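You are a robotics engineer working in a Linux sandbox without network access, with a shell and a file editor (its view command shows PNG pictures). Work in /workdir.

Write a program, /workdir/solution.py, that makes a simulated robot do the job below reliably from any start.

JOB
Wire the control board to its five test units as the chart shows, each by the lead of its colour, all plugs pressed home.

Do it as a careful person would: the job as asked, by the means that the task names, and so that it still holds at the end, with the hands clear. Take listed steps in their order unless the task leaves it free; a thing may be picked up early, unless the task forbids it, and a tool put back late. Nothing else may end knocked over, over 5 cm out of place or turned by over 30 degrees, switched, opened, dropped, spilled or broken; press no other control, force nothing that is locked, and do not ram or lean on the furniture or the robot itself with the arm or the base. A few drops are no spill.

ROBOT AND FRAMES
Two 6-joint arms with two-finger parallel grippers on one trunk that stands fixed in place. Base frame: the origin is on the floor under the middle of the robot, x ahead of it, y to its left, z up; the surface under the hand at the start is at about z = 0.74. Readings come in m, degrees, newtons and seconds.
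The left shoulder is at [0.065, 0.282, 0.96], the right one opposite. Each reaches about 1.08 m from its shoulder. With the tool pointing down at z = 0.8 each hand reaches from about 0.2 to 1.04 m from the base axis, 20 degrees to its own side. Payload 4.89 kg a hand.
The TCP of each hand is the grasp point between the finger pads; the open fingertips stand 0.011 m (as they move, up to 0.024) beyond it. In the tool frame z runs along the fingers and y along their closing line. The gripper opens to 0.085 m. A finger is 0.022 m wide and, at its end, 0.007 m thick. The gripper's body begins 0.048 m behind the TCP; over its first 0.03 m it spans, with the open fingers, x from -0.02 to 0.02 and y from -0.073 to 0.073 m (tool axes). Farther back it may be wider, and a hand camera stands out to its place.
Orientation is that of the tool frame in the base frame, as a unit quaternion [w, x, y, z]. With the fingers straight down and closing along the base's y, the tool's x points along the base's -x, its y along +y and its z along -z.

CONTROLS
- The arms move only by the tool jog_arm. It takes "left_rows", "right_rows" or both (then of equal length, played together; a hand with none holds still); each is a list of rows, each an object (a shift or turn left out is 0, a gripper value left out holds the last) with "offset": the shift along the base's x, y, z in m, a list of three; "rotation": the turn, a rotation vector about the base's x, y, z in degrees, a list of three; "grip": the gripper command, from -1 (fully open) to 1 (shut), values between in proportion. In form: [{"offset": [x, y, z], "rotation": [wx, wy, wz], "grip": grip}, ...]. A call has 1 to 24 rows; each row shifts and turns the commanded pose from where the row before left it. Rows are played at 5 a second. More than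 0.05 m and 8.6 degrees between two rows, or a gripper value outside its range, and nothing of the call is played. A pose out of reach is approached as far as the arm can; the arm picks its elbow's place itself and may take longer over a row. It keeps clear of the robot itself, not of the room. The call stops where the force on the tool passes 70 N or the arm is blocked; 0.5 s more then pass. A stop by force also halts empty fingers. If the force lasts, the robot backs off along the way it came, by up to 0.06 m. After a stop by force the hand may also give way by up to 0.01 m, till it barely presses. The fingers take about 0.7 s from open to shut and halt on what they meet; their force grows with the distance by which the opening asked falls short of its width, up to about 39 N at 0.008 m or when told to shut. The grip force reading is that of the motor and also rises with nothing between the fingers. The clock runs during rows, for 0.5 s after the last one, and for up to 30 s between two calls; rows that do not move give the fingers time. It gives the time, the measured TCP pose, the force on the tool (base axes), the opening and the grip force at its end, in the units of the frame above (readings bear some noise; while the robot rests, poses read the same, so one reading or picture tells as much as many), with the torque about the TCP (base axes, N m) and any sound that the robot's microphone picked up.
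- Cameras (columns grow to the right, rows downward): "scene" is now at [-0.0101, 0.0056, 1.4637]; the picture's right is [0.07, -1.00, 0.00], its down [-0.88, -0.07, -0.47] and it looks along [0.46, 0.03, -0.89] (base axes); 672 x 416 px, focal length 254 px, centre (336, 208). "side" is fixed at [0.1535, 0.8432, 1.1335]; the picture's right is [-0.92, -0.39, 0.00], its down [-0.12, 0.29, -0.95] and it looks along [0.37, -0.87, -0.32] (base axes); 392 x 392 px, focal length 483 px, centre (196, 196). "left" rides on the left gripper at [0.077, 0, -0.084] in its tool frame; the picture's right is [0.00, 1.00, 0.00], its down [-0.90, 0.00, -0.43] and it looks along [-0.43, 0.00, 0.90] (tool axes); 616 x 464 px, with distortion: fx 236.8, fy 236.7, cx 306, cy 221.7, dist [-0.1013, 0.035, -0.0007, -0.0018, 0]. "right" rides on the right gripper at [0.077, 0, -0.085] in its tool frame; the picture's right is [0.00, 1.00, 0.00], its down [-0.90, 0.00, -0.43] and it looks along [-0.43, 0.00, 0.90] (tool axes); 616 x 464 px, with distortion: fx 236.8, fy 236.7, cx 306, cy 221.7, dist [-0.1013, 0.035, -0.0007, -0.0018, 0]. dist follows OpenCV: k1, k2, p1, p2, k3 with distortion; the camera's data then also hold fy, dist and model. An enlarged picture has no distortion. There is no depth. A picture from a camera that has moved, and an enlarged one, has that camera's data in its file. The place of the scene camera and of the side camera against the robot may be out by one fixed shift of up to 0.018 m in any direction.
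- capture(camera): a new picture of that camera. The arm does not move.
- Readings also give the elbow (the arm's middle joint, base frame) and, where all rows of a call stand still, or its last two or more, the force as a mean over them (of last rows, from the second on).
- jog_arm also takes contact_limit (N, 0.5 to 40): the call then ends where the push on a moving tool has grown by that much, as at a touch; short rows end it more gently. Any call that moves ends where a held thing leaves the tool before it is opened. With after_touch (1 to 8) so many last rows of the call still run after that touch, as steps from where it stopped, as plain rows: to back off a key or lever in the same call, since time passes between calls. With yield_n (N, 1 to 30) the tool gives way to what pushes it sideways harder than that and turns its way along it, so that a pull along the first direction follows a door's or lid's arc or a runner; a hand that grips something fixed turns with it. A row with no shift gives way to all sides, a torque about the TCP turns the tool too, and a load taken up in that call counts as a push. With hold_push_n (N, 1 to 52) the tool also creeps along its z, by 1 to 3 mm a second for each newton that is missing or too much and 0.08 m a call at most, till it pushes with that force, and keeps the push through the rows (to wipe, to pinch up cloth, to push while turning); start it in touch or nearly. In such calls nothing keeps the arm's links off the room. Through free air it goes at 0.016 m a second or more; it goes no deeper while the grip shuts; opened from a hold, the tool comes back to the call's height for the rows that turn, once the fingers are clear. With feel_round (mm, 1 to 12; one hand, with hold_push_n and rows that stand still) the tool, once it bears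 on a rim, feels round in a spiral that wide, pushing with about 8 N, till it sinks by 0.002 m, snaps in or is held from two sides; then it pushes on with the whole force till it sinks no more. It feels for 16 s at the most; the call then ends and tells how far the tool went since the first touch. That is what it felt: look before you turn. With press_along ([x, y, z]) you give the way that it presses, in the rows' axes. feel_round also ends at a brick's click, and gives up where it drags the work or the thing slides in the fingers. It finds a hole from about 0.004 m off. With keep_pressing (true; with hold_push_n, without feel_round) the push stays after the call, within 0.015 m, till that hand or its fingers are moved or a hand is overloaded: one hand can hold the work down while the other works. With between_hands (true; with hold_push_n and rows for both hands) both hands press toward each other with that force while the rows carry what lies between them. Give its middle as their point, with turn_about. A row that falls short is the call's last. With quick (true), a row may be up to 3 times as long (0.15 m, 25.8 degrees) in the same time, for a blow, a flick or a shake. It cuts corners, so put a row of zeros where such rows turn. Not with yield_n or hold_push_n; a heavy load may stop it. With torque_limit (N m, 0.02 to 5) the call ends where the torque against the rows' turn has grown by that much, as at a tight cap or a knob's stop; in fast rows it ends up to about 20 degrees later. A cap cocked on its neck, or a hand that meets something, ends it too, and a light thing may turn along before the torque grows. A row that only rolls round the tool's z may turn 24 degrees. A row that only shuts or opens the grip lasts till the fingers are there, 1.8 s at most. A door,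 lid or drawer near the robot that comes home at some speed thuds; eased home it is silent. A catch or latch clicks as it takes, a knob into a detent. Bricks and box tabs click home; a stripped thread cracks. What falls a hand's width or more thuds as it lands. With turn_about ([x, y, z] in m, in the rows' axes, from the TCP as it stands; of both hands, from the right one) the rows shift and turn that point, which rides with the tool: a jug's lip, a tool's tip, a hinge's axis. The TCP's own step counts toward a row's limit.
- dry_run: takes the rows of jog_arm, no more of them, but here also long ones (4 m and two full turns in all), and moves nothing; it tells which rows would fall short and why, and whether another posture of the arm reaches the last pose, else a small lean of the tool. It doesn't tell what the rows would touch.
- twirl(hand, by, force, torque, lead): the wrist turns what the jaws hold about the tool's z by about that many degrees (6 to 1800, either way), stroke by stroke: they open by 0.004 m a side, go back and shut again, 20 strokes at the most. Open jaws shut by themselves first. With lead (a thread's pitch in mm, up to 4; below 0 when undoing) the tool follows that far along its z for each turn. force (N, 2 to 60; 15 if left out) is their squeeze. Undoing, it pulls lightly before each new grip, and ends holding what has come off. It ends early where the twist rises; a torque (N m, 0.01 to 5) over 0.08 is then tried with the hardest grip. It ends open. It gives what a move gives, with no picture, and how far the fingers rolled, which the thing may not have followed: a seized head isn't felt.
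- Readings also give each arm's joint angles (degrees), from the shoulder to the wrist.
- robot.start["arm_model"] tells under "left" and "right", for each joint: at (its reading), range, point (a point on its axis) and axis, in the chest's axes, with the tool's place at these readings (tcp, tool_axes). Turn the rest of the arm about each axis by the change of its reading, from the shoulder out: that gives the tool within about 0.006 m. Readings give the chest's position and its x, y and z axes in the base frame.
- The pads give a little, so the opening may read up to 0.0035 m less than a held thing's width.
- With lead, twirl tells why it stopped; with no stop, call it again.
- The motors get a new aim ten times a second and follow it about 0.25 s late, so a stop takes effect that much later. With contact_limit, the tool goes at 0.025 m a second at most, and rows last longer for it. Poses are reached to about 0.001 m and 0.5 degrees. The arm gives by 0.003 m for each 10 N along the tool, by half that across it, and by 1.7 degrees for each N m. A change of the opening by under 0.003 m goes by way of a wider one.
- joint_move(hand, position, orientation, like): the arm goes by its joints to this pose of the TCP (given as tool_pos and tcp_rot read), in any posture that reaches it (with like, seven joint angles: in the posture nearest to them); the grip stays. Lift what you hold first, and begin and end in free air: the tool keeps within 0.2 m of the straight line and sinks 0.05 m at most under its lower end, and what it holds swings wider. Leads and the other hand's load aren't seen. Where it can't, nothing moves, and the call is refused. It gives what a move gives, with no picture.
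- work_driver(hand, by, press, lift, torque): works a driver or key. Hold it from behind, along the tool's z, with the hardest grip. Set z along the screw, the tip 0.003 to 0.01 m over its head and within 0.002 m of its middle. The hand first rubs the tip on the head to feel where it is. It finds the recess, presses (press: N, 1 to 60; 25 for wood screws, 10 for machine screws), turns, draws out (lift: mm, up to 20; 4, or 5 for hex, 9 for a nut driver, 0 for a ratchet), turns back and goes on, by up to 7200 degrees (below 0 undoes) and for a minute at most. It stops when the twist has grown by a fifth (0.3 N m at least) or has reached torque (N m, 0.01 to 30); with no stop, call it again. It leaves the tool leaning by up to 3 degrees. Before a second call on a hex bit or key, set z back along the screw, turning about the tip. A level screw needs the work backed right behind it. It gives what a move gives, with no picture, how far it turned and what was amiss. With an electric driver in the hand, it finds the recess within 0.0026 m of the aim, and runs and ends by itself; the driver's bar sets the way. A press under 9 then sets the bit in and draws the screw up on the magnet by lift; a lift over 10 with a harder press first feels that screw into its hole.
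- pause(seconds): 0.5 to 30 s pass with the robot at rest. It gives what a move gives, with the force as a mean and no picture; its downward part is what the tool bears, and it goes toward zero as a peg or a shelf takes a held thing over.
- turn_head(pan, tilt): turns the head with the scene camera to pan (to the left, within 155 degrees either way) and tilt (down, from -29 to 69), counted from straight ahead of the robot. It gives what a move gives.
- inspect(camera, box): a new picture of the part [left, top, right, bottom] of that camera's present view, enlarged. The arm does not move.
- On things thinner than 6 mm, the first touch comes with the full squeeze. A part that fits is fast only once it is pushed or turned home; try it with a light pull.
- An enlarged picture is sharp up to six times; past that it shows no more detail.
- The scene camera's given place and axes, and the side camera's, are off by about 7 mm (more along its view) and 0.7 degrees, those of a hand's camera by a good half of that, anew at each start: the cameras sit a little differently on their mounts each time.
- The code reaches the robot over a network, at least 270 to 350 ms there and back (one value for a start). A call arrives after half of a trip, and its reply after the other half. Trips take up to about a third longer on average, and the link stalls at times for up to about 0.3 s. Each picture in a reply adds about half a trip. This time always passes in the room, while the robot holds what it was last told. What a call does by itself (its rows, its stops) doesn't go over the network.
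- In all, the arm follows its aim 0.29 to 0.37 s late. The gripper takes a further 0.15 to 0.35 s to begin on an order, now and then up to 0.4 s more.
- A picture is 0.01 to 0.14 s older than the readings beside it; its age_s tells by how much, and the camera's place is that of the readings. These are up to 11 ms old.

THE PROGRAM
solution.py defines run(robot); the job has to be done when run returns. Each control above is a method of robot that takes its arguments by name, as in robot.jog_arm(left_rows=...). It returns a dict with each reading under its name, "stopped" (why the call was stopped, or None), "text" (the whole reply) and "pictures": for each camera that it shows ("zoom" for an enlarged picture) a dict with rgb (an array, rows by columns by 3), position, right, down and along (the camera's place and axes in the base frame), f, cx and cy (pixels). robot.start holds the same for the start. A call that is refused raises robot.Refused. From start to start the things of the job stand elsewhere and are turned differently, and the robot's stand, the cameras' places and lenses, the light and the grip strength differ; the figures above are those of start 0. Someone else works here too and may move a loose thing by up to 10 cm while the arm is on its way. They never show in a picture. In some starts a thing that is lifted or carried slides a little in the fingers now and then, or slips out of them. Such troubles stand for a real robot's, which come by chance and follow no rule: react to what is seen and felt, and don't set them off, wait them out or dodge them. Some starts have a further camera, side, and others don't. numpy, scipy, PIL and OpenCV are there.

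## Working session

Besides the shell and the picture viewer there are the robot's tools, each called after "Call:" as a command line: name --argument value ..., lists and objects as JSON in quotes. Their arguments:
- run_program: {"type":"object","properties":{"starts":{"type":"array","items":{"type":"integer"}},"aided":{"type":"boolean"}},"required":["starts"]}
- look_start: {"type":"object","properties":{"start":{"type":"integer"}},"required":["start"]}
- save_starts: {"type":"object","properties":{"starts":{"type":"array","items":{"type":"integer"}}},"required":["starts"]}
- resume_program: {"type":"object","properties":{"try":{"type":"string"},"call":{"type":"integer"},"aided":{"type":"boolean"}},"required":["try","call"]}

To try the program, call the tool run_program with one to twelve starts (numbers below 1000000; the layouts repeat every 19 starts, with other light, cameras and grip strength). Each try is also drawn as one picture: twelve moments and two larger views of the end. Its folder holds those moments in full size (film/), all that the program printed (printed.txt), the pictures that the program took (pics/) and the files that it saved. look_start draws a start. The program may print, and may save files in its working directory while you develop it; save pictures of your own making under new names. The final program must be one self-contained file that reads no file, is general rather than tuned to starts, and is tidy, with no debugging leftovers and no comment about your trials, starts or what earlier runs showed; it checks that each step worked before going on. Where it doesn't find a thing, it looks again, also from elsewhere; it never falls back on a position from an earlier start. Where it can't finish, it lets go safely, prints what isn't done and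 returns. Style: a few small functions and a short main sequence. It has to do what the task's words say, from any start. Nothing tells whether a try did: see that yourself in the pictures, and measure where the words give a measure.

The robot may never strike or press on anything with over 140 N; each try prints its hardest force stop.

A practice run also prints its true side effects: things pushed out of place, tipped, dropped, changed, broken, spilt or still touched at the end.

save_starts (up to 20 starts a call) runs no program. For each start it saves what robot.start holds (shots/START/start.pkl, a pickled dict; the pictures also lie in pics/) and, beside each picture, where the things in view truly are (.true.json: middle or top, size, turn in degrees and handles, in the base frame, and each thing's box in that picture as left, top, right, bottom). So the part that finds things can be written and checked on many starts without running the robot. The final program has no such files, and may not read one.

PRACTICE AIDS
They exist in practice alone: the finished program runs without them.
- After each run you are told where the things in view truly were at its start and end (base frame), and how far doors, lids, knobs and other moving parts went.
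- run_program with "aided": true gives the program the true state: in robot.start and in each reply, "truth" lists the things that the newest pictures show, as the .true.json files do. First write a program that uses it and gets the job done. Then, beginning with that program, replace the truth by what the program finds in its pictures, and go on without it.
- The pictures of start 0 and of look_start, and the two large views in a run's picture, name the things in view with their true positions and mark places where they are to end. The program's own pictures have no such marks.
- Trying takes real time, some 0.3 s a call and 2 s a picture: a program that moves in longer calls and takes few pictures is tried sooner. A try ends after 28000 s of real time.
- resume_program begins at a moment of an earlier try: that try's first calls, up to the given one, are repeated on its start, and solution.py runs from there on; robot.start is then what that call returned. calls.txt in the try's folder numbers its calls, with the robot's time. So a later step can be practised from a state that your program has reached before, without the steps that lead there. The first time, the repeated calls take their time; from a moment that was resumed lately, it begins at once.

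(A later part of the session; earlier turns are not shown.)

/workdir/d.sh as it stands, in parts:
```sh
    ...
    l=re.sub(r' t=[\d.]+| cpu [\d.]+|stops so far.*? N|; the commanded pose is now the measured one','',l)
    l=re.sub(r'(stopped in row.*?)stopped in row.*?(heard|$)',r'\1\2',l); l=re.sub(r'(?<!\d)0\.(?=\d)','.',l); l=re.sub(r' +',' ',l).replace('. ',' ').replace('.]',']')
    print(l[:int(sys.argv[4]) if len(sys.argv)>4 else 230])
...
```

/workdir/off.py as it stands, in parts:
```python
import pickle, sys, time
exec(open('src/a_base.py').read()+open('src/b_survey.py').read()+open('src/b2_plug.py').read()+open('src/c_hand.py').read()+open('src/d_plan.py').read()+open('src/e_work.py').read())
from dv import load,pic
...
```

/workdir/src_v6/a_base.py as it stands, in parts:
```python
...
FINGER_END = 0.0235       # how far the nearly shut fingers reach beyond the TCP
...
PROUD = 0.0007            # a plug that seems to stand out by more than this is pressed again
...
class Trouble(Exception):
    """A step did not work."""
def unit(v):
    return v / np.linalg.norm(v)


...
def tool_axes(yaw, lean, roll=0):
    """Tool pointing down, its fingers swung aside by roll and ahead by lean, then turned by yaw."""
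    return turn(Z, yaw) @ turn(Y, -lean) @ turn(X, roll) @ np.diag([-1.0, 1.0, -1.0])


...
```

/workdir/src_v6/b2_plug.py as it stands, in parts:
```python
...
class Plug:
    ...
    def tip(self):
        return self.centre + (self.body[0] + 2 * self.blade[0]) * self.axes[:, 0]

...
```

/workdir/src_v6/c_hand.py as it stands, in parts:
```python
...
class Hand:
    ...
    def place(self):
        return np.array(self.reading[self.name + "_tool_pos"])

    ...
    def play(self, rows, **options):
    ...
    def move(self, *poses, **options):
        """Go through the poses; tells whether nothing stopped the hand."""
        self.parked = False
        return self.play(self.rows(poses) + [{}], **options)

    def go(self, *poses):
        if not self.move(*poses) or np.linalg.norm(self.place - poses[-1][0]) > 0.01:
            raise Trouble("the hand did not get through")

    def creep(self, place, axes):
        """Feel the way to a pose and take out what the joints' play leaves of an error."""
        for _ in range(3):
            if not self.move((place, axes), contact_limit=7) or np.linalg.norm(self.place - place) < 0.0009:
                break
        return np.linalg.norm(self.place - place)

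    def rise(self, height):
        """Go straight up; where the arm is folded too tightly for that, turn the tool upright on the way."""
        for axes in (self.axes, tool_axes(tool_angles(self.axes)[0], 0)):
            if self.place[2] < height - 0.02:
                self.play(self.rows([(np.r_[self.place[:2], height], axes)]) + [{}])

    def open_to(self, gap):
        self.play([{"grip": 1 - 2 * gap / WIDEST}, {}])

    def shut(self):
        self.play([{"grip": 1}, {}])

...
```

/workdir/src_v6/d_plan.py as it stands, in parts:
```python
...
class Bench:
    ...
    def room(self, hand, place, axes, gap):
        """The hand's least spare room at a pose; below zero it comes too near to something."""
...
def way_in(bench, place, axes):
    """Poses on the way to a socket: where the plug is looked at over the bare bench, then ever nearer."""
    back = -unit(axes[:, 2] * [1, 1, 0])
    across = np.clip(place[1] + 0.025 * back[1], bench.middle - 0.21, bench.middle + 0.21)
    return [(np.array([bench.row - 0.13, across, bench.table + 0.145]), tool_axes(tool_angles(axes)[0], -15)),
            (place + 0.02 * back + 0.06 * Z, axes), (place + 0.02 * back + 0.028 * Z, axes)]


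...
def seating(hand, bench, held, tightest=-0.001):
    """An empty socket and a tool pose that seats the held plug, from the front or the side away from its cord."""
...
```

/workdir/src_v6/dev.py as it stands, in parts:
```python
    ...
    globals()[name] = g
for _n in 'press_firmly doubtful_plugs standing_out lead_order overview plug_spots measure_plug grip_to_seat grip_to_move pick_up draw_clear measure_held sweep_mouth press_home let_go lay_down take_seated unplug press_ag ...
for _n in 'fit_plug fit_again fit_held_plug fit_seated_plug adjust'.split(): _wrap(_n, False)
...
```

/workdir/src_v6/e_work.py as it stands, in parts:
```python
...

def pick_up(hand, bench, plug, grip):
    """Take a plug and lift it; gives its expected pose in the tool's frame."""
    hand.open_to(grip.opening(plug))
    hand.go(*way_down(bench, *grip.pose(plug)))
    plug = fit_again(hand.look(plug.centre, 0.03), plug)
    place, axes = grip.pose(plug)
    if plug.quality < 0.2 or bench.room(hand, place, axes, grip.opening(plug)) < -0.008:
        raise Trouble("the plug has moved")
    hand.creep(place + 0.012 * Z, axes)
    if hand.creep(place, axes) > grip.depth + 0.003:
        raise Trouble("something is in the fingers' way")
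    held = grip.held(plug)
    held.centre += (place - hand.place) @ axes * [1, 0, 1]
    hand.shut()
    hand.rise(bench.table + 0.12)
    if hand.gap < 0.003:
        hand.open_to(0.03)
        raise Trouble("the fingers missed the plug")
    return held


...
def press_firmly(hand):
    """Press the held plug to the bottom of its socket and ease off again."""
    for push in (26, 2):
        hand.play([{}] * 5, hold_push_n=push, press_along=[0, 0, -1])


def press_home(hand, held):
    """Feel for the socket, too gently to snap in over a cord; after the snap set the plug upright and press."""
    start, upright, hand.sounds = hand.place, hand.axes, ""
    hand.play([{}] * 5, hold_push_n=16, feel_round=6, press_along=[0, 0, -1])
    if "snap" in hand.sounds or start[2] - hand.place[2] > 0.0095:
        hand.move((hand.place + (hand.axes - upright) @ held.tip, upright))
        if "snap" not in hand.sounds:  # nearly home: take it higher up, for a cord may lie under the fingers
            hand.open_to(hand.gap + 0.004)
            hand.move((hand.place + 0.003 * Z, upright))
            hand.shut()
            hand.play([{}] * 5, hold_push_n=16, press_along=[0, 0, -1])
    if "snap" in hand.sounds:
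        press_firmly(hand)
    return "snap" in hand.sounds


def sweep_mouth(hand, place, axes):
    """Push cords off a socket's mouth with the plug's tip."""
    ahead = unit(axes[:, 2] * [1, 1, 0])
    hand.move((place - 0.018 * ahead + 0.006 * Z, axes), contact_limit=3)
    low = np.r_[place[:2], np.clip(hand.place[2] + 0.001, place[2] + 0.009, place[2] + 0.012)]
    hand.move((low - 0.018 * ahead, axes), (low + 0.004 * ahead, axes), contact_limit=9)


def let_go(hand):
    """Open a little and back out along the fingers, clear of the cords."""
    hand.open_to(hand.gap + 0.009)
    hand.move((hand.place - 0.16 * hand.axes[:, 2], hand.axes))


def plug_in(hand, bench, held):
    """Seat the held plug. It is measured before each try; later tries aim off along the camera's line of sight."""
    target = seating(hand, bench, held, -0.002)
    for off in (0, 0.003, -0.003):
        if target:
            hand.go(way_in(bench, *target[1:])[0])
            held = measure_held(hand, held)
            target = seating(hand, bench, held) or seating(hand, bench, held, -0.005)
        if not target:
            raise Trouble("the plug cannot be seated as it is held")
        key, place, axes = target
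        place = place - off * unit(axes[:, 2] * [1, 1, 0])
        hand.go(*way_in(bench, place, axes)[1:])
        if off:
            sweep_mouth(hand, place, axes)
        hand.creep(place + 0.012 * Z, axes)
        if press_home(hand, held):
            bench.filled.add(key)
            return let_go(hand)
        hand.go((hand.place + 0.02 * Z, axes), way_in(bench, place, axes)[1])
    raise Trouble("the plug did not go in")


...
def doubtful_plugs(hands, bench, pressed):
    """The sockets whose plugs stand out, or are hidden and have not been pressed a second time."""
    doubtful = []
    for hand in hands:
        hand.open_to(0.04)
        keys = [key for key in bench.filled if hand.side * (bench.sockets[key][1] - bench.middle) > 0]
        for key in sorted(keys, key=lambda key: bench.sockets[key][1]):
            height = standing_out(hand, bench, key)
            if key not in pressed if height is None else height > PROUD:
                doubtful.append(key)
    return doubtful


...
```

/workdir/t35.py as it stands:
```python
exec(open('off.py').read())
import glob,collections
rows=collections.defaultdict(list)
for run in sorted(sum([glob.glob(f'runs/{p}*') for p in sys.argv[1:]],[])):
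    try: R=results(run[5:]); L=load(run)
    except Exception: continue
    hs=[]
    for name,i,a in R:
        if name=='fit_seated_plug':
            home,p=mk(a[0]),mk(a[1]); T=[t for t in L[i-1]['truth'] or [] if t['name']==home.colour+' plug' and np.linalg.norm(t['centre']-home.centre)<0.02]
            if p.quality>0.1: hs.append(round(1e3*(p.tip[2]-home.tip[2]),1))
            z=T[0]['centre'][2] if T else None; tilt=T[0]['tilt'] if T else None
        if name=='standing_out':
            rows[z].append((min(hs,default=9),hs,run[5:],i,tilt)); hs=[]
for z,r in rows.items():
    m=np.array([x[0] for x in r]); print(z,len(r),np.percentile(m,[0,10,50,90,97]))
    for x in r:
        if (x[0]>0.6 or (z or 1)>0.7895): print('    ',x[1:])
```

```bash
cd /workdir && python3 t35.py 023 | tail -30; grep -h "^= standing_out" runs/023*/detail.txt | awk '{print $3}' | sort | uniq -c | sort -k2 -g | tr '\n' ' '; echo; grep -c "^press_again" runs/023*/detail.txt; cat src/b2_plug.py
```

```text
0.788 156 [-1.5 -1.1 -0.5  0.   0.4]
     ([], '023_start68', 99, 0)
     ([np.float64(2.3), np.float64(2.6), np.float64(2.8)], '023_start71', 92, 0)
0.789 6 [0.  0.1 0.2 0.2 0.2]
0.791 4 [0.9 0.9 1.1 1.3 1.4]
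     ([np.float64(2.1), np.float64(0.9), np.float64(1.2)], '023_start69', 133, 5)
     ([np.float64(1.9), np.float64(1.7), np.float64(1.2)], '023_start69', 145, 5)
     ([np.float64(1.1), np.float64(0.9), np.float64(2.0)], '023_start69', 157, 5)
     ([np.float64(2.0), np.float64(1.4), np.float64(1.9)], '023_start69', 169, 5)
      1 -0.0015       4 -0.0014       4 -0.0013       6 -0.0012       8 -0.0011      14 -0.0010       9 -0.0009       9 -0.0008      13 -0.0007       8 -0.0006      13 -0.0005      13 -0.0004      11 -0.0003      12 -0.0002      10 -0.0001       3 -0.0000       5 0.0000       5 0.0001       6 0.0002       3 0.0003       1 0.0004       1 0.0005       2 0.0006       2 0.0009       1 0.0012       1 0.0014       1 0.0023 
runs/023_start57/detail.txt:0
runs/023_start58/detail.txt:0
runs/023_start61/detail.txt:0
runs/023_start62/detail.txt:0
runs/023_start65/detail.txt:0
runs/023_start67/detail.txt:0
runs/023_start68/detail.txt:0
runs/023_start69/detail.txt:3
runs/023_start70/detail.txt:0
runs/023_start71/detail.txt:1
runs/023_start72/detail.txt:0
runs/023_start74/detail.txt:0
# ---------------------------------------------------------------- seeing plugs

class Plug:
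    """A plug's pose: the middle of its body; axes toward the tip, across its wide and its thin side."""

    def __init__(self, colour, centre, axes, quality=0.0):
        self.colour, self.centre, self.axes, self.quality = colour, centre, axes, quality
        self.body, self.blade = SIZES[colour]

    @property
    def tip(self):
        return self.centre + (self.body[0] + 2 * self.blade[0]) * self.axes[:, 0]

    def carried(self, place, axes):
        """This pose, given in a frame with that place and those axes, in the frame outside."""
        return Plug(self.colour, place + axes @ self.centre, axes @ self.axes, self.quality)

    def seen_from(self, place, axes):
        return self.carried(-axes.T @ place, axes.T)

    def width(self, direction):
        return 2 * np.abs(direction @ self.axes) @ self.body

    def squared(self, direction):
        """This pose, turned a little so that one of its side faces looks along the direction."""
        face = self.axes[:, 1 + np.abs(direction @ self.axes[:, 1:]).argmax()]
        change = Rotation.align_vectors([direction * np.sign(direction @ face)], [face])[0].as_matrix()
        return Plug(self.colour, self.centre.copy(), change @ self.axes, self.quality)


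def colour_map(view, colour):
    """How well each pixel fits a colour, from 0 to 1."""
    hue, tolerance, palest, deepest, darkest = HUES[colour]
    h, s, v = cv2.split(cv2.cvtColor(cv2.GaussianBlur(view.rgb, (0, 0), 0.8), cv2.COLOR_RGB2HSV))
    margins = [(tolerance - np.abs((h - hue + 180) % 360 - 180)) / 6, (s - palest) / 0.08,
               (deepest - s) / 0.08, (v - darkest) / (0.4 * darkest)]
    return np.clip(np.min(margins, 0) + 0.5, 0, 1)


def slopes(image, blur):
    image = cv2.GaussianBlur(image, (0, 0), blur)
    return [cv2.Sobel(image, cv2.CV_32F, dx, 1 - dx, scale=1 / 8) for dx in (1, 0)]


def edge_map(view):
    """Thin edges, each with its strength along twice its angle."""
    dx, dy = slopes(np.log(view.rgb + 0.06), 1.2)
    thin = cv2.Canny(np.int16(dx * 4000), np.int16(dy * 4000), 16, 32, L2gradient=True) > 0
    power = (dx * dx + dy * dy).sum(2) + 1e-9
    weight = thin / (power + 0.025 * np.sqrt(power))
    return np.dstack([(dx * dx - dy * dy).sum(2) * weight, (2 * dx * dy).sum(2) * weight])


def box_edges(half):
    """Points on a box's edges, with each edge's direction, its two faces' normals and the length stood for."""
    samples = []
    for axis in range(3):
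        along, first, second = np.roll(np.eye(3), -axis, 0)
        count = max(2, round(half[axis] / 0.0015))
        for a, b in ((1, 1), (1, -1), (-1, 1), (-1, -1)):
            for share in (np.arange(count) + 0.5) * 2 / count - 1:
                point = (share * along + a * first + b * second) * half
                samples.append([point, along, a * first, b * second, np.full(3, 2000 * half[axis] / count)])
    return np.array(samples).transpose(1, 0, 2)


def behind_box(points, eye, half):
    ray = eye - points + 1e-9
    near, far = (-half - points) / ray, (half - points) / ray
    return np.maximum(np.minimum(near, far).max(-1), 0) < np.maximum(near, far).min(-1)


class PlugMatcher:
    """Scores poses of a plug by how its outline, edges and colours meet those in some views."""

    def __init__(self, colour, views, centre, seated=False):
        self.colour, self.views, self.seated = colour, views, seated
        body, blade = SIZES[colour]
        self.parts = [(np.zeros(3), body, ROUND, box_edges(body - ROUND)),
                      ((body[0] + blade[0]) * X, blade, 0.0004, box_edges(blade - 0.0004))]
        self.spine = np.outer([-0.024, -0.02, -0.016, -0.007, 0, 0.007, 0.016, 0.019], X)
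        self.scales = [view.f / ((centre - view.place) @ view.axes[:, 2]) for view in views]
        self.maps = [(edge_map(view), colour_map(view, colour), colour_map(view, "blade")) for view in views]
        self.fields = {}

    def blurred(self, blur):
        if blur not in self.fields:
            self.fields[blur] = []
            for scale, (edges, *colours) in zip(self.scales, self.maps):
                size = max(blur * scale, 1.0)
                near_edges = cv2.GaussianBlur(edges, (0, 0), size)
                parts = [np.dstack([near_edges, *slopes(colour, size)]) * size * 2.5 for colour in colours]
                self.fields[blur].append((parts, cv2.GaussianBlur(np.dstack(colours), (0, 0), size)))
        return self.fields[blur]

    def outline(self, part, eye):
        """Edge points of a part as seen from the eye, their outward normals, weights and which are its rim."""
        middle, _, radius, (points, along, first, second, length) = self.parts[part]
        sight = eye - middle - points
        sight /= np.linalg.norm(sight, axis=-1, keepdims=True)
        away, toward = np.sort([(sight * first).sum(-1), (sight * second).sum(-1)], 0)
        rim = away < 0
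        normal = np.cross(along, sight)
        foreshortening = np.linalg.norm(normal, axis=-1, keepdims=True) + 1e-9
        normal *= np.sign((normal * (first + second)).sum(-1, keepdims=True)) / foreshortening
        points = middle + points + radius * np.where(rim[..., None], normal, (first + second) * 0.707)
        other, half = self.parts[1 - part][:2]
        shown = np.where(rim, toward > 0, np.clip(away / 0.2 - 0.5, 0, 1))
        shown *= ~behind_box(points - other, eye - other, half - 0.0003)
        if part:  # the blade's root counts only where it stands clear of the body's front edge
            shown *= np.where((first + second)[:, 0] < 0, np.clip(sight[..., 0] / 0.12 - 0.7, 0, 1), 1)
        return points, normal, shown * length[:, 0] * foreshortening[..., 0], rim

    def score(self, centres, axes, blur):
        total, to_room = 0, axes.transpose(0, 2, 1)
        for view, (fields, colours) in zip(self.views, self.blurred(blur)):
            eye = (view.place - centres)[:, None] @ axes
            for part, field in enumerate(fields[:1] if self.seated else fields):
                points, normal, weight, rim = self.outline(part, eye)
                right, down = ((normal @ to_room) @ view.axes[:, :2]).transpose(2, 0, 1)
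                size = np.hypot(right, down) + 1e-9
                right, down = right / size, down / size
                cos2, sin2, rise_x, rise_y = view.sample(centres[:, None] + points @ to_room, field).transpose(2, 0, 1)
                edge = np.clip(cos2 * (right ** 2 - down ** 2) + sin2 * 2 * right * down, 0, 1)
                fall = -(rise_x * right + rise_y * down)
                total += (weight * np.where(rim, edge + fall - 0.3, 0.7 * edge - 0.15)).sum(1) * (1 + 0.5 * part)
            own, pale = view.sample(centres[:, None] + self.spine @ to_room, colours).transpose(2, 0, 1)
            total += 8 * (own[:, :6] - 1).sum(1) + 8 * (pale[:, 6:] - 1).sum(1) * (not self.seated)
        return total / (100 * len(self.views))

    def refine(self, plug, blur, steps_to_pose, rounds, prior):
        """The best pose near a given one, by drawing poses ever closer about the best so far."""
        mean, spread = np.zeros(len(steps_to_pose)), np.eye(len(steps_to_pose))
        for _ in range(rounds):
            steps = np.vstack([mean, mean + RANDOM.normal(size=(63, len(mean))) @ np.linalg.cholesky(spread).T])
            shifts, turns = np.hsplit(steps @ steps_to_pose, 2)
            centres, axes = plug.centre + shifts, Rotation.from_rotvec(turns, degrees=True).as_matrix() @ plug.axes
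            scores = self.score(centres, axes, blur) - (prior(centres, axes) if prior else 0)
            order = np.argsort(-scores)[:10]
            spread = 0.6 * spread + 0.04 * (steps[order] - mean).T @ (steps[order] - mean)
            mean = steps[order].mean(0)
        return Plug(self.colour, centres[order[0]], axes[order[0]], scores[order[0]])

    def best(self, guesses, shifts=(X, Y, Z), turns=(X, Y, Z), prior=None, near=False):
        """The best pose that the guesses lead to by shifts along and turns about the given axes."""
        stages = (5, 0.0015, 0.002, 18, 7), (3, 0.0006, 0.001, 9, 12), (1, 0.0003, 0.0005, 4, 22)
        for keep, blur, shift, twist, rounds in stages[near:]:
            freedom = block_diag(shift * np.array(shifts), twist * np.array(turns))
            guesses = [self.refine(plug, blur, freedom, rounds, prior) for plug in guesses]
            guesses = sorted(guesses, key=lambda plug: -plug.quality)[:keep]
        return guesses[0]


def lumps(view, colour, centre, reach):
    """Places, at the centre's height, of patches of a colour that are thicker than a cord."""
    step = max(reach / 300, 0.0003)
    grid = plan_grid(centre, reach, reach, step)
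    mask = (view.sample(grid, colour_map(view, colour)) > 0.5) & view.sees(grid)
    thickness = cv2.distanceTransform(np.uint8(mask), cv2.DIST_L2, 5) * step
    count, parts = cv2.connectedComponents(np.uint8(thickness > 0.0044))
    cores = [parts == i for i in range(1, count)]
    return [grid[core].mean(0) for core in cores if core.sum() * step ** 2 > 2e-5 and thickness[core].max() < 0.014]


def lies_free(view, colour, spot):
    """Whether a plug and the first piece of its cord are seen unbroken, with no other cord across them."""
    grid = plan_grid(spot, 0.05, 0.05, 0.0005)
    mask = (view.sample(grid, colour_map(view, colour)) > 0.5) & view.sees(grid)
    _, parts = cv2.connectedComponents(np.uint8(mask))
    piece = grid[mask & (parts == parts[len(grid) // 2, len(grid) // 2])]
    return bool((np.linalg.norm(piece - spot, axis=1) > 0.045).any())


def meeting_point(views, points):
    """The point nearest to each view's line of sight through its point, and how far it misses them."""
    rays = [unit(point - view.place) for view, point in zip(views, points)]
    across = [np.eye(3) - np.outer(ray, ray) for ray in rays]
    point = np.linalg.solve(sum(across), sum(a @ view.place for a, view in zip(across, views)))
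    return point, max(np.linalg.norm(a @ (point - view.place)) for a, view in zip(across, views))


def fit_plug(colour, views, centre):
    guesses = [Plug(colour, centre, turn(Z, yaw) @ turn(Y, 10) @ turn(X, roll))
               for yaw in range(0, 360, 45) for roll in (0, 60, 120)]
    return PlugMatcher(colour, views, centre).best(guesses)


def fit_held_plug(view, expected, closing):
    """The pose of a plug between the pads, which may have slid or swivelled from the expected one."""
    def prior(centres, frames):
        misfits = [(centres - expected.centre) @ unit(expected.centre - view.place) / 0.002,
                   np.linalg.norm(frames[:, :, 0] - expected.axes[:, 0], axis=1) / 0.12]
        return 0.12 * (1 - 1 / (1 + np.square(misfits))).sum(0)

    def slipped(slide, swivel):
        centre = expected.centre + slide * expected.axes[:, 0]
        return Plug(expected.colour, centre, turn(closing, swivel) @ expected.axes)

    matcher = PlugMatcher(expected.colour, [view], expected.centre)
    much = [slipped(*slip) for slip in product((-0.008, -0.002, 0.003, 0.009), (-30, -10, 10, 30))]
    little = [slipped(slide, 0) for slide in (-0.006, -0.003, 0, 0.003, 0.006)]
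    fits = [matcher.best(guesses, turns=[closing], prior=prior, near=guesses is little) for guesses in (much, little)]
    return max(fits, key=lambda fit: fit.quality)


def fit_again(view, plug):
    """The pose of a lying plug that may have been nudged since it was measured."""
    guesses = [Plug(plug.colour, plug.centre + shift, plug.axes) for shift in 0.005 * np.array([0 * X, X, -X, Y, -Y])]
    return PlugMatcher(plug.colour, [view], plug.centre).best(guesses, shifts=[X, Y], turns=[Z])


def fit_seated_plug(view, home):
    """The pose of a plug whose blade is in its socket, though it may lean and stand out."""
    def prior(centres, frames):
        aside = (centres + 0.016 * frames[:, :, 0] - home.centre)[:, :2] / [0.0005, 0.001]
        out = np.maximum(centres[:, 2] - home.centre[2], 0)
        return 0.04 * np.square(aside).sum(1) + 2 * np.square(frames[:, :2, 0]).sum(1) + 15 * out

    guesses = [Plug(home.colour, home.centre + height * Z, home.axes) for height in (-0.001, 0, 0.002, 0.004, 0.007)]
    matcher = PlugMatcher(home.colour, [view], home.centre, seated=True)
    return matcher.best(guesses, turns=[X, Y], prior=prior, near=True)
```

```bash
cd /workdir && grep -n -B14 -A12 "did not get through" runs/023_start62/detail.txt | cut -c1-260; grep -n -B12 "cannot be seated" runs/023_start70/detail.txt | cut -c1-220
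```

```text
489-plug_spots  blue ((, [ 0.3101 -0.1918  0.7494]), (, [0.3101 0.1882 0.7494])) 
490-= plug_spots (([ 0.314  -0.0263  0.7494], True), ([ 0.2404 -0.0044  0.7494], True), ([ 0.3523 -0.3954  0.7494], True))  cpu 0.1
491-measure_plug left  blue [ 0.314  -0.0263  0.7494] 
492-  #326 t=715.9 L 3  [0.4341, 0.0442, 0.9616] [  0. -10.   0.] F [0.0, 0.0, -0.1] gap 0.0217 
493-  #327 pic 72 measure_plug blue
494-  #328 t=718.7 L 6  [0.3503, -0.096, 0.9599] [ -0. -10.  -0.] F [-0.1, 0.4, 0.2] gap 0.0217 
495-  #329 pic 73 measure_plug blue
496-= fit_plug blue[ 0.3153 -0.0246  0.7466][49. -2. -3.] q1.17 ERR [0.3 0.4 0.6] dtilt -2 cpu 2.3
497-= measure_plug blue[ 0.3153 -0.0246  0.7457][49.  0.  0.] q1.17 ERR [ 0.3  0.4 -0.3] dtilt 0 cpu 2.4
498-grip_to_seat left  blue[ 0.3153 -0.0246  0.7457][49.  0.  0.] q1.17 0.0000 
499-= grip_to_seat Grip(0,0,37,0.0052)  cpu 0.7
500-pick_up left  blue[ 0.3153 -0.0246  0.7457][49.  0.  0.] q1.17 Grip(0,0,37,0.0052) 
501-  #333 t=725.7 L 2  [0.3505, -0.0958, 0.9599] [ -0. -10.  -0.] F [-0.6, -0.2, 0.1] gap 0.0242 
502-  #334 t=731.1 L 23  [0.305, -0.0374, 0.8367] [-132.  -53.   -1.] F [-0.1, 0.6, 0.4] gap 0.0242  left hand out of reach, approached as far as the arm can: row 22 (row 22: the arm would meet the other arm; short by 0.032 m and 0.0 degrees)
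503:>>> blue lead: the hand did not get through
504-overview left  (0, 0) 
505-  #335 t=733.1 L 5  [0.3067, -0.0351, 0.9595] [-132.  -53.   -1.] F [0.4, -0.1, 0.3] gap 0.0242 
506-  #336 t=737.9 L 19  [0.408, -0.006, 1.0189] [  0. -15.   1.] F [-0.1, -0.1, 0.8] gap 0.0242 
507-  #337 pic 74 overview 
508-  #338 pic 75 overview 
509-= overview ((, [ 0.3101 -0.1918  0.7494]), (, [0.3101 0.1882 0.7494]))  cpu 0.1
510-plug_spots  blue ((, [ 0.3101 -0.1918  0.7494]), (, [0.3101 0.1882 0.7494])) 
511-= plug_spots (([ 0.314  -0.0266  0.7494], True), ([ 0.2404 -0.0042  0.7494], True), ([ 0.3524 -0.395   0.7494], True), ([0.5367 0.42   0.7494], False))  cpu 0.2
512-measure_plug left  blue [ 0.2404 -0.0042  0.7494] 
513-  #339 t=740.9 L 4  [0.3604, 0.0662, 0.9587] [ -0. -10.  -0.] F [0.4, 0.2, -0.4] gap 0.0242 
514-  #340 pic 76 measure_plug blue
515-  #341 t=743.7 L 6  [0.2813, -0.0731, 0.9588] [  0. -10.   0.] F [0.1, -0.3, 0.9] gap 0.0242 
561-pick_up right  blue[ 0.3066 -0.1305  0.7456][-132.    0.    0.] q1.14 Grip(0,0,55,0.0052) 
562-  #371 t=784.6 R 2  [0.4493, -0.3308, 1.3787] [ 0.  0. -0.] F [0.0, -0.4, 0.8] gap 0.0238 
563-  #372 t=789.1 R 18  [0.3186, -0.1195, 0.8084] [ 48. -35.   0.] F [0.2, 0.2, 0.5] gap 0.0238 
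564-  #373 pic 80 pick_up blue
565-= fit_again blue[ 0.3061 -0.131   0.7456][-132.    0.    0.] q1.07 ERR [-0.9 -1.  -2.4] dtilt 8 cpu 0.5
566-  #374 t=792.5 R 2 {'contact_limit': 7} [0.3161, -0.1196, 0.7785] [ 48. -35.   0.] F [0.1, 0.1, -0.5] gap 0.0238 
567-  #375 t=793.8 R 2 {'contact_limit': 7} [0.3161, -0.1205, 0.7776] [ 47. -35.  -0.] F [0.3, 1.2, -0.5] gap 0.0238 
568-  #376 t=795.4 R 2 {'contact_limit': 7} [0.3156, -0.1197, 0.7659] [ 48. -35.   0.] F [-1.4, 1.2, 3.7] gap 0.0238 
569-  #377 t=797.3 R 2  [0.3163, -0.119, 0.7662] [ 47. -35.   0.] F [0.1, -0.4, 4.1] gap 0.0132 
570-  #378 t=799.0 R 4  [0.315, -0.1203, 0.8565] [ 47. -35.   0.] F [0.2, 0.0, -0.4] gap 0.0132 
571-= pick_up blue[0.0004 0.     0.0251][ -0. -35.   0.] q1.07  cpu 0.5
572-  #379 dry right hand would fall short: row 4, 5, 6, 7 (row 4: the arm would meet the robot's body; short by 0.027 m and 20.0 degrees; no clear posture reaches the last pose from here; it does with the tool turn
573:>>> blue lead: the plug cannot be seated as it is held
```

```bash
cd /workdir && python3 - <<'P'
p='src/e_work.py'; s=open(p).read()
def rep(a,b):
    global s
    assert s.count(a)==1,a
    s=s.replace(a,b)
rep('''def pick_up(hand, bench, plug, grip):
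''','''def comb_clear(hand, bench, plug):
    """Push its neighbours away from a plug: draw the parted fingers along it and spread them."""
    back = -unit(plug.axes[:, 0] * [1, 1, 0])
    axes = tool_axes(np.degrees(np.arctan2(back[1], back[0])), 0)
    middle = np.r_[plug.centre[:2], bench.table + FINGER_END + 0.005]
    hand.rise(middle[2] + 0.04)
    for start in (0.03, -0.035, 0.05, -0.055):
        first, last = middle + start * back, middle - np.sign(start) * 0.03 * back
        if min(bench.room(hand, place, axes, 0.055) for place in (first, last)) > 0:
            hand.go((first + 0.025 * Z, axes))
            if hand.creep(first, axes) < 0.003:
                hand.move((last, axes), (middle, axes), contact_limit=6)
                return hand.open_to(0.055)
            hand.go((first + 0.025 * Z, axes))


def pick_up(hand, bench, plug, grip):
''')
rep('''        raise Trouble("something is in the fingers' way")
''','''        comb_clear(hand, bench, plug)
        raise Trouble("something was in the fingers' way")
''')
rep('''    start, upright, hand.sounds = hand.place, hand.axes, ""
    hand.play([{}] * 5, hold_push_n=16, feel_round=6, press_along=[0, 0, -1])
    if "snap" in hand.sounds or start[2] - hand.place[2] > 0.0095:
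''','''    low, upright, hand.sounds = hand.place[2] - 0.0095, hand.axes, ""
    hand.play([{}] * 5, hold_push_n=16, feel_round=6, press_along=[0, 0, -1])
    if "snap" in hand.sounds or hand.place[2] < low:
''')
rep('''            hand.shut()
            hand.play([{}] * 5, hold_push_n=16, press_along=[0, 0, -1])
    if "snap" in hand.sounds:
        press_firmly(hand)
    return "snap" in hand.sounds
''','''            hand.shut()
            hand.play([{}] * 5, hold_push_n=16, press_along=[0, 0, -1])
            low += 0.003
    if "snap" in hand.sounds:
        press_firmly(hand)
    return "snap" in hand.sounds and hand.place[2] < low
''')
a=s.index('def sweep_mouth'); b=s.index('def let_go')
s=s[:a]+'''def sweep_mouth(hand, place, axes, stroke):
    """Push cords off a socket's mouth with the plug's tip."""
    hand.move((place - stroke + 0.028 * Z, axes))
    hand.move((place - stroke + 0.006 * Z, axes), contact_limit=3)
    low = np.r_[place[:2], np.clip(hand.place[2] + 0.001, place[2] + 0.01, place[2] + 0.012)]
    hand.move((low - stroke, axes), (low + stroke, axes), contact_limit=9)


'''+s[b:]
rep('''    """Seat the held plug. It is measured before each try; later tries aim off along the camera's line of sight."""
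    target = seating(hand, bench, held, -0.002)
    for off in (0, 0.003, -0.003):
''','''    """Seat the held plug. It is measured before each try; later tries sweep the socket and aim off a little."""
    target = seating(hand, bench, held, -0.002)
    for way in (0, 1, -1):
''')
rep('''        place = place - off * unit(axes[:, 2] * [1, 1, 0])
        hand.go(*way_in(bench, place, axes)[1:])
        if off:
            sweep_mouth(hand, place, axes)
        hand.creep(place + 0.012 * Z, axes)
''','''        ahead = way * unit(axes[:, 2] * [1, 1, 0])
        hand.go(*way_in(bench, place, axes)[1:])
        if way:
            sweep_mouth(hand, place, axes, 0.017 * ahead)
        hand.creep(place + 0.002 * ahead + 0.012 * Z, axes)
''')
rep('''            if key not in pressed if height is None else height > PROUD:
                doubtful.append(key)
''','''            if (height is None and key not in pressed) or (height or 0) > PROUD:
                doubtful.append(key)
''')
open(p,'w').write(s)
p='src/dev.py'; s=open(p).read()
rep("'press_firmly doubtful_plugs","'comb_clear press_firmly doubtful_plugs")
open(p,'w').write(s)
P
./build.sh dev.py
```

```text
1273 ../solution.py
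```

Call:
run_program --starts '[61,67,69,74]' --aided true

```text
start 61: the program ran to its end; ended at 1062 s after 530 calls; force stops 0; side effects: none; picture: runs/024_start61/film.png
truly, at the start (base frame, m): brown lead middle [0.396, -0.177, 0.743]; brown plug middle [0.374, -0.071, 0.746], turned -1.0 degrees; brown plug middle [0.422, -0.072, 0.746], turned -1.0 degrees; red lead middle [0.361, -0.286, 0.743]; red plug middle [0.3, -0.196, 0.746], turned 21.0 degrees; red plug middle [0.345, -0.179, 0.747], turned 21.0 degrees; yellow lead middle [0.406, 0.169, 0.743]; yellow plug middle [0.332, 0.249, 0.746], turned 30.0 degrees; yellow plug middle [0.374, 0.273, 0.746], turned 30.0 degrees; white lead middle [0.335, 0.048, 0.743]; white plug middle [0.312, 0.154, 0.746], turned -1.0 degrees; white plug middle [0.36, 0.153, 0.746], turned -1.0 degrees; blue lead middle [0.322, -0.097, 0.743]; blue plug middle [0.295, -0.006, 0.746], turned 24.0 degrees; blue plug middle [0.339, 0.013, 0.747], turned 24.0 degrees; wiring chart middle [0.743, -0.117, 0.873], turned -93.0 degrees
truly, at the end (base frame, m): brown lead middle [0.55, 0.067, 0.8]; brown plug middle [0.5, 0.034, 0.788], turned 90.0 degrees; brown plug middle [0.5, 0.12, 0.788], turned -89.0 degrees; red lead middle [0.492, 0.084, 0.808]; red plug middle [0.5, 0.2, 0.788], turned 90.0 degrees; red plug middle [0.5, -0.03, 0.788], turned 91.0 degrees; yellow lead middle [0.489, -0.094, 0.795]; yellow plug middle [0.5, 0.001, 0.788], turned 89.0 degrees; yellow plug middle [0.501, -0.171, 0.789], turned 90.0 degrees; white lead middle [0.505, -0.154, 0.824]; white plug middle [0.5, -0.229, 0.788], turned -89.0 degrees; white plug middle [0.5, -0.094, 0.788], turned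 90.0 degrees; blue lead middle [0.504, -0.196, 0.828]; blue plug middle [0.5, -0.29, 0.788], turned 90.0 degrees; blue plug middle [0.499, -0.062, 0.788], turned 90.0 degrees
t=1061.5 calls=530 wall=1586 yellow lead: something was in the fingers' way; white lead: something was in the fingers' way; All five leads are plugged in.

start 67: the program ran to its end; ended at 997 s after 476 calls; force stops 0; side effects: none; picture: runs/024_start67/film.png
truly, at the start (base frame, m): brown lead middle [0.42, -0.083, 0.743]; brown plug middle [0.375, 0.016, 0.746], turned 11.0 degrees; brown plug middle [0.422, 0.026, 0.747], turned 11.0 degrees; red lead middle [0.287, -0.175, 0.743]; red plug middle [0.292, -0.066, 0.746], turned -16.0 degrees; red plug middle [0.338, -0.079, 0.746], turned -16.0 degrees; yellow lead middle [0.355, 0.242, 0.743]; yellow plug middle [0.387, 0.345, 0.746], turned -30.0 degrees; yellow plug middle [0.428, 0.321, 0.746], turned -30.0 degrees; white lead middle [0.4, 0.083, 0.743]; white plug middle [0.381, 0.157, 0.746], turned -8.0 degrees; white plug middle [0.429, 0.15, 0.746], turned -8.0 degrees; blue lead middle [0.269, 0.059, 0.743]; blue plug middle [0.287, 0.166, 0.746], turned -23.0 degrees; blue plug middle [0.332, 0.147, 0.746], turned -23.0 degrees; thumb bolt middle [0.525, 0.48, 0.763], turned -90.0 degrees
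truly, at the end (base frame, m): brown lead middle [0.504, 0.169, 0.8]; brown plug middle [0.5, 0.134, 0.788], turned 90.0 degrees; brown plug middle [0.5, 0.219, 0.788], turned -90.0 degrees; red lead middle [0.494, 0.178, 0.811]; red plug middle [0.5, 0.3, 0.788], turned 90.0 degrees; red plug middle [0.5, 0.07, 0.788], turned 90.0 degrees; yellow lead middle [0.508, 0.004, 0.813]; yellow plug middle [0.5, 0.102, 0.788], turned 89.0 degrees; yellow plug middle [0.5, -0.071, 0.788], turned 89.0 degrees; white lead middle [0.473, -0.068, 0.781]; white plug middle [0.5, 0.006, 0.788], turned 89.0 degrees; white plug middle [0.5, -0.13, 0.788], turned 91.0 degrees; blue lead middle [0.498, -0.073, 0.823]; blue plug middle [0.5, 0.038, 0.788], turned 90.0 degrees; blue plug middle [0.5, -0.191, 0.788], turned 93.0 degrees
t=996.4 calls=476 wall=1518 yellow lead: something was in the fingers' way; blue: lead is caught on something; All five leads are plugged in.

start 69: the program ran to its end; ended at 1218 s after 577 calls; force stops 0; side effects: none; picture: runs/024_start69/film.png
truly, at the start (base frame, m): brown lead middle [0.313, -0.11, 0.747]; brown plug middle [0.309, -0.003, 0.747], turned -10.0 degrees; brown plug middle [0.356, -0.011, 0.747], turned -10.0 degrees; red lead middle [0.304, -0.254, 0.743]; red plug middle [0.294, -0.145, 0.746], turned -8.0 degrees; red plug middle [0.342, -0.152, 0.746], turned -8.0 degrees; yellow lead middle [0.321, 0.229, 0.743]; yellow plug middle [0.313, 0.337, 0.746], turned -8.0 degrees; yellow plug middle [0.36, 0.33, 0.746], turned -9.0 degrees; white lead middle [0.352, 0.042, 0.744]; white plug middle [0.322, 0.092, 0.746], turned 19.0 degrees; white plug middle [0.368, 0.108, 0.746], turned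 19.0 degrees; blue lead middle [0.229, -0.107, 0.743]; blue plug middle [0.225, 0.002, 0.746], turned -11.0 degrees; blue plug middle [0.272, -0.007, 0.746], turned -11.0 degrees; wiring chart middle [0.723, -0.007, 0.873], turned -91.0 degrees
truly, at the end (base frame, m): brown lead middle [0.449, 0.124, 0.798]; brown plug middle [0.45, 0.084, 0.788], turned 90.0 degrees; brown plug middle [0.45, 0.172, 0.789], turned -90.0 degrees; red lead middle [0.444, 0.127, 0.824]; red plug middle [0.45, 0.25, 0.788], turned 89.0 degrees; red plug middle [0.45, 0.02, 0.788], turned 90.0 degrees; yellow lead middle [0.478, -0.046, 0.819]; yellow plug middle [0.45, 0.053, 0.788], turned 89.0 degrees; yellow plug middle [0.45, -0.12, 0.788], turned 89.0 degrees; white lead middle [0.421, -0.115, 0.781]; white plug middle [0.45, -0.044, 0.788], turned 89.0 degrees; white plug middle [0.45, -0.179, 0.788], turned 91.0 degrees; blue lead middle [0.452, -0.122, 0.816]; blue plug middle [0.45, -0.24, 0.788], turned -90.0 degrees; blue plug middle [0.45, -0.012, 0.788], turned 90.0 degrees
t=1217.4 calls=577 wall=1841 brown: plug is not square between the pads; yellow lead: something was in the fingers' way; red lead: something was in the fingers' way; red: plug cannot be seated as it is held; All five leads are plugged in.

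start 74: the program ran to its end; ended at 943 s after 443 calls; force stops 0; side effects: none; picture: runs/024_start74/film.png
truly, at the start (base frame, m): brown lead middle [0.307, -0.161, 0.743]; brown plug middle [0.318, -0.05, 0.746], turned -27.0 degrees; brown plug middle [0.361, -0.072, 0.746], turned -27.0 degrees; red lead middle [0.245, -0.226, 0.743]; red plug middle [0.221, -0.12, 0.746], turned 0.0 degrees; red plug middle [0.269, -0.12, 0.746], turned 0.0 degrees; yellow lead middle [0.293, 0.205, 0.743]; yellow plug middle [0.318, 0.31, 0.746], turned -26.0 degrees; yellow plug middle [0.361, 0.289, 0.746], turned -26.0 degrees; white lead middle [0.372, 0.052, 0.743]; white plug middle [0.321, 0.143, 0.746], turned 24.0 degrees; white plug middle [0.365, 0.163, 0.746], turned 24.0 degrees; blue lead middle [0.241, -0.065, 0.743]; blue plug middle [0.227, -0.015, 0.746], turned -28.0 degrees; blue plug middle [0.27, -0.037, 0.746], turned -28.0 degrees; wiring chart middle [0.666, -0.015, 0.873], turned -95.0 degrees
truly, at the end (base frame, m): brown lead middle [0.449, 0.136, 0.812]; brown plug middle [0.45, 0.084, 0.788], turned 90.0 degrees; brown plug middle [0.45, 0.17, 0.788], turned -90.0 degrees; red lead middle [0.43, 0.131, 0.813]; red plug middle [0.45, 0.25, 0.788], turned 90.0 degrees; red plug middle [0.45, 0.02, 0.788], turned 90.0 degrees; yellow lead middle [0.469, -0.046, 0.82]; yellow plug middle [0.45, 0.052, 0.788], turned 89.0 degrees; yellow plug middle [0.45, -0.12, 0.788], turned 90.0 degrees; white lead middle [0.438, -0.118, 0.799]; white plug middle [0.45, -0.044, 0.788], turned 90.0 degrees; white plug middle [0.45, -0.18, 0.788], turned 90.0 degrees; blue lead middle [0.429, -0.115, 0.808]; blue plug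 middle [0.45, -0.24, 0.788], turned -90.0 degrees; blue plug middle [0.45, -0.012, 0.788], turned 91.0 degrees
t=942.6 calls=443 wall=1406 All five leads are plugged in.
```

```bash
cd /workdir && python3 st.py 024 2>&1 | cut -c1-400; for r in 61 67 69; do grep -A9 "^comb_clear" runs/024_start$r/detail.txt | grep -v "^overview\|^= comb" | sed 's/stopped in row.*/STOP/' | cut -c1-170 | head -44; done
```

```text
024_start61 row 0.50 
  br1L s37 @0/37+ |br2L -153,166 y141 r-26 s43 @1/46+ 
  ye1L s37 @-0/42+ |ye2R -179,-187 y-110 r-90 s37 !thing was in the f |ye2R -200,-228 y-136 r0 s37 !thing was in the f |ye2R -197,-231 y-135 r0 s37 @0/57+ 
  re1L s49 @0/51+ |re2L -183,175 y100 r0 s37 @-0/37+ 
  wh1L s37 !thing was in the f |wh1L -126,135 y88 r0 s37 @-0/37+ |wh2R -156,-147 y-144 r-89 s31 @90/33+ 
  bl1L s49 @0/51+ |bl2R -203,-141 y-144 r0 s43 @-0/44+
024_start67 row 0.50 
  br1L s43 @-0/44+ |br2L -161,158 y140 r-90 s43 @-90/43+ 
  ye1L s37 @1/36+ |ye2R -186,-191 y-122 r-90 s37 !thing was in the f |ye2R -155,-181 y-137 r30 s43 @0/42+ 
  re1L s37 @-1/40+ |re2R -131,223 y128 r0 s49 @-0/53+ 
  wh1L s37 @0/40+ |wh2R -162,-191 y-145 r0 s43 @1/46+ 
  bl1L s37 !lead is caught on  |bl1L -212,129 y73 r0 s37 @-0/38+ |bl2R -144,-159 y-134 r-90 s49 @91/52+
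024_start69 row 0.45 
  br1L s37 @-0/36+ |br2L -166,166 y137 r-90 s43 !plug is not square |br2L -203,96 y146 r-90 s43 @-90/45+ 
  ye1L s37 @-0/37+ |ye2R -175,-186 y-140 r-90 s37 !thing was in the f |ye2R -185,-207 y-146 r0 s37 @-0/38+ 
  wh1L s37 @-1/37+ |wh2R -210,-148 y-138 r0 s37 @0/36+ 
  bl1L s37 @0/40+ |bl2R -196,-174 y-138 r-90 s43 @90/43+ |re1L -128,-167 y68 r0 s37 !thing was in the f |re1L -83,-138 y77 r0 s43 @-0/45+ |re2L -125,142 y148 r0 s55 !plug cannot be sea |re2L -178,98 y172 r0 s55 !plug cannot be sea UNPLUG @0/35+ |re2L -167,150 y152 r-90 s49 @-90/50+
024_start74 row 0.45 
  br1L s37 @0/38+ |br2L -204,176 y151 r-89 s37 @-90/41+ 
  ye1L s37 @0/37+ |ye2R -160,-190 y-146 r90 s43 @90/44+ 
  re1L s37 @0/38+ |re2L -157,198 y102 r0 s31 @-0/32+ 
  wh1L s49 @-0/51+ |wh2R -190,-176 y-155 r-90 s37 @90/38+ 
  bl1L s49 @0/50+ |bl2R -100,-128 y-83 r0 s37 @0/40+
comb_clear right  yellow[ 0.3209 -0.1859  0.746 ][-111.    0.  -90.] q0.93 
  #171 t=354.7 R 2  [0.327, -0.1679, 0.8092] [ 69. -53.  -0.] F [0.8, -0.2, 0.3] gap 0.0236 
  #172 t=357.3 R 8  [0.3326, -0.1592, 0.7935] [69.  0.  0.] F [0.3, -0.1, -0.4] gap 0.0236 
  #173 t=359.2 R 2 {'contact_limit': 7} [0.3318, -0.1574, 0.7768] [69.  0. -0.] F [-0.9, 0.6, 0.5] gap 0.0236 STOP
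  #174 t=360.6 R 2  [0.3311, -0.1587, 0.7925] [69.  0.  0.] F [-0.5, -0.5, 0.0] gap 0.0236 
  #175 t=362.2 R 3  [0.3077, -0.219, 0.7932] [69.  0.  0.] F [-0.1, 0.2, -0.2] gap 0.0236 
  #176 t=364.1 R 2 {'contact_limit': 7} [0.3081, -0.2186, 0.777] [69. -0.  0.] F [0.1, -0.1, 0.3] gap 0.0236 STOP
  #177 t=365.4 R 2  [0.308, -0.2189, 0.7927] [69.  0.  0.] F [0.1, -0.1, -0.7] gap 0.0236 
  #178 t=367.2 R 4  [0.3383, -0.1373, 0.7919] [69.  0.  0.] F [-0.3, 0.1, -0.8] gap 0.0236 
  #179 t=369.3 R 2 {'contact_limit': 7} [0.3398, -0.1395, 0.7698] [69.  0.  0.] F [-1.1, -0.4, -0.3] gap 0.0236 
--
comb_clear right  yellow[ 0.2994 -0.2268  0.746 ][-136.    0.    0.] q1.06 
  #200 t=406.5 R 2  [0.3109, -0.2161, 0.8063] [ 43. -53.  -0.] F [-0.4, 0.0, 0.1] gap 0.0236 
  #201 t=409.1 R 8  [0.3222, -0.2052, 0.7946] [44. -0. -0.] F [-0.3, -0.2, 0.0] gap 0.0236 
  #202 t=411.2 R 2 {'contact_limit': 7} [0.3216, -0.2066, 0.7767] [44. -0. -0.] F [0.5, -0.1, -0.5] gap 0.0236 STOP
  #203 t=412.6 R 2  [0.3203, -0.2055, 0.7932] [44.  0.  0.] F [0.3, -0.5, -0.6] gap 0.0236 
  #204 t=414.3 R 3  [0.2732, -0.2505, 0.7915] [44. -0. -0.] F [0.3, -0.1, 0.4] gap 0.0236 
  #205 t=416.1 R 2 {'contact_limit': 7} [0.2741, -0.2504, 0.7766] [44. -0. -0.] F [1.2, 0.0, 1.5] gap 0.0236 STOP
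  #206 t=417.5 R 2  [0.2738, -0.2513, 0.7934] [44. -0. -0.] F [0.1, -0.8, -0.1] gap 0.0236 
  #207 t=419.3 R 4  [0.3367, -0.1921, 0.7945] [43.  0.  0.] F [0.5, 0.6, 0.3] gap 0.0236 
  #208 t=421.6 R 2 {'contact_limit': 7} [0.334, -0.1921, 0.7685] [43.  0.  0.] F [-0.1, -0.2, 1.6] gap 0.0236 
--
comb_clear left  white[0.346  0.0821 0.746 ][70.  0.  0.] q0.97 
  #349 t=684.4 L 2  [0.3398, 0.0659, 0.808] [-110.  -53.   -0.] F [0.2, 0.1, -0.1] gap 0.0241 
  #350 t=686.9 L 8  [0.3359, 0.0536, 0.793] [-110.   -0.    0.] F [-0.3, 1.1, 0.8] gap 0.0241 
  #351 t=689.0 L 2 {'contact_limit': 7} [0.3351, 0.0543, 0.7728] [-110.   -0.    0.] F [0.1, -0.4, 0.8] gap 0.0236 STOP
  #352 t=690.4 L 2  [0.3365, 0.0534, 0.793] [-110.    0.   -0.] F [0.5, 0.3, 0.3] gap 0.0241 
  #353 t=692.0 L 3  [0.3574, 0.1152, 0.7931] [-110.    0.   -0.] F [-0.1, 0.2, -0.4] gap 0.0241 
  #354 t=694.2 L 2 {'contact_limit': 7} [0.3575, 0.1151, 0.7676] [-110.   -0.    0.] F [0.3, -0.2, 0.7] gap 0.0241 
  #355 t=699.2 L 4 {'contact_limit': 6} [0.3469, 0.083, 0.7672] [-110.   -0.   -0.] F [-0.1, -0.6, -0.7] gap 0.0241 
  #356 t=701.3 L 2  [0.3469, 0.0829, 0.7672] [-110.   -0.   -0.] F [-0.4, 0.1, -0.6] gap 0.0548 
comb_clear right  yellow[ 0.3138 -0.0893  0.7455][-123.    0.  -90.] q0.93 
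  #166 t=356.3 R 2  [0.3229, -0.0736, 0.8077] [ 57. -53.  -0.] F [0.6, 0.4, 0.5] gap 0.0234 
  #167 t=358.8 R 8  [0.3312, -0.0645, 0.793] [57.  0. -0.] F [-0.2, 0.1, 0.2] gap 0.0234 
  #168 t=360.7 R 2 {'contact_limit': 7} [0.33, -0.0647, 0.7769] [57.  0. -0.] F [-1.4, 0.3, 1.7] gap 0.0234 STOP
  #169 t=362.3 R 2  [0.3305, -0.0637, 0.7914] [58. -0.  0.] F [0.8, 0.5, -0.3] gap 0.0234 
  #170 t=363.9 R 3  [0.2924, -0.1197, 0.7926] [57.  0.  0.] F [0.0, 0.4, -0.3] gap 0.0234 
  #171 t=366.1 R 2 {'contact_limit': 7} [0.296, -0.1177, 0.7688] [57.  0. -0.] F [-0.3, -1.0, 1.0] gap 0.0234 
  #172 t=367.4 R 2 {'contact_limit': 7} [0.296, -0.1188, 0.768] [57.  0. -0.] F [0.2, -0.2, 0.7] gap 0.0234 
  #173 t=368.8 R 2 {'contact_limit': 7} [0.2943, -0.1189, 0.7677] [57.  0. -0.] F [0.8, 0.4, 0.7] gap 0.0234 
  #174 t=373.7 R 4 {'contact_limit': 6} [0.313, -0.0888, 0.7675] [58. -0.  0.] F [-0.3, 1.9, 2.6] gap 0.0234 
comb_clear right  yellow[ 0.2758 -0.1345  0.7457][-141.    0.  -90.] q1.01 
  #189 t=404.9 R 2  [0.2881, -0.1219, 0.8095] [ 39. -53.  -0.] F [0.3, -0.9, 0.2] gap 0.0232 
  #190 t=407.5 R 8  [0.3021, -0.118, 0.7892] [39. -0.  0.] F [0.0, 0.0, -0.8] gap 0.0232 
  #191 t=409.4 R 2 {'contact_limit': 7} [0.2992, -0.1158, 0.7767] [39.  0. -0.] F [0.5, 0.3, 1.2] gap 0.0232 STOP
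  #192 t=410.8 R 2  [0.2985, -0.1162, 0.7926] [39. -0.  0.] F [0.3, -0.4, 0.6] gap 0.0232 
  #193 t=412.4 R 3  [0.2493, -0.1572, 0.7924] [39.  0. -0.] F [0.1, -0.1, -1.2] gap 0.0232 
  #194 t=414.6 R 2 {'contact_limit': 7} [0.2479, -0.1556, 0.767] [39. -0.  0.] F [0.5, 0.5, 0.5] gap 0.0232 
  #195 t=415.9 R 2 {'contact_limit': 7} [0.2478, -0.1557, 0.7681] [39. -0.  0.] F [0.8, -0.2, -0.8] gap 0.0232 
  #196 t=417.3 R 2 {'contact_limit': 7} [0.2488, -0.1566, 0.769] [39.  0. -0.] F [0.2, -0.2, 0.7] gap 0.0232 
  #197 t=422.3 R 4 {'contact_limit': 6} [0.2782, -0.135, 0.7689] [39. -0.  0.] F [-0.1, 0.5, 0.5] gap 0.0232 
--
comb_clear left  red[ 0.3228 -0.1464  0.7457][69.  0.  0.] q1.16 
  #391 t=825.2 L 2  [0.3179, -0.1613, 0.8072] [-111.  -53.   -0.] F [-0.5, 0.4, -0.3] gap 0.0266 
  #392 t=827.8 L 8  [0.3096, -0.1743, 0.7953] [-111.   -0.    0.] F [-0.3, -0.5, 0.1] gap 0.0266 
  #393 t=830.1 L 2 {'contact_limit': 7} [0.3102, -0.1742, 0.7669] [-111.   -0.   -0.] F [0.1, -1.0, -0.2] gap 0.0266 
  #394 t=831.5 L 2 {'contact_limit': 7} [0.3134, -0.1756, 0.7682] [-111.   -0.   -0.] F [0.9, 0.1, 0.6] gap 0.0266 
  #395 t=832.9 L 2 {'contact_limit': 7} [0.312, -0.1731, 0.7682] [-111.    0.    0.] F [0.6, 0.2, -0.5] gap 0.0266 
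  #396 t=837.7 L 4 {'contact_limit': 6} [0.3232, -0.148, 0.7664] [-111.   -0.   -0.] F [1.1, 0.3, 0.0] gap 0.0266 
  #397 t=839.5 L 2  [0.3234, -0.148, 0.7664] [-111.   -0.   -0.] F [-0.5, 0.7, -0.1] gap 0.0548 
>>> red lead: something was in the fingers' way
```

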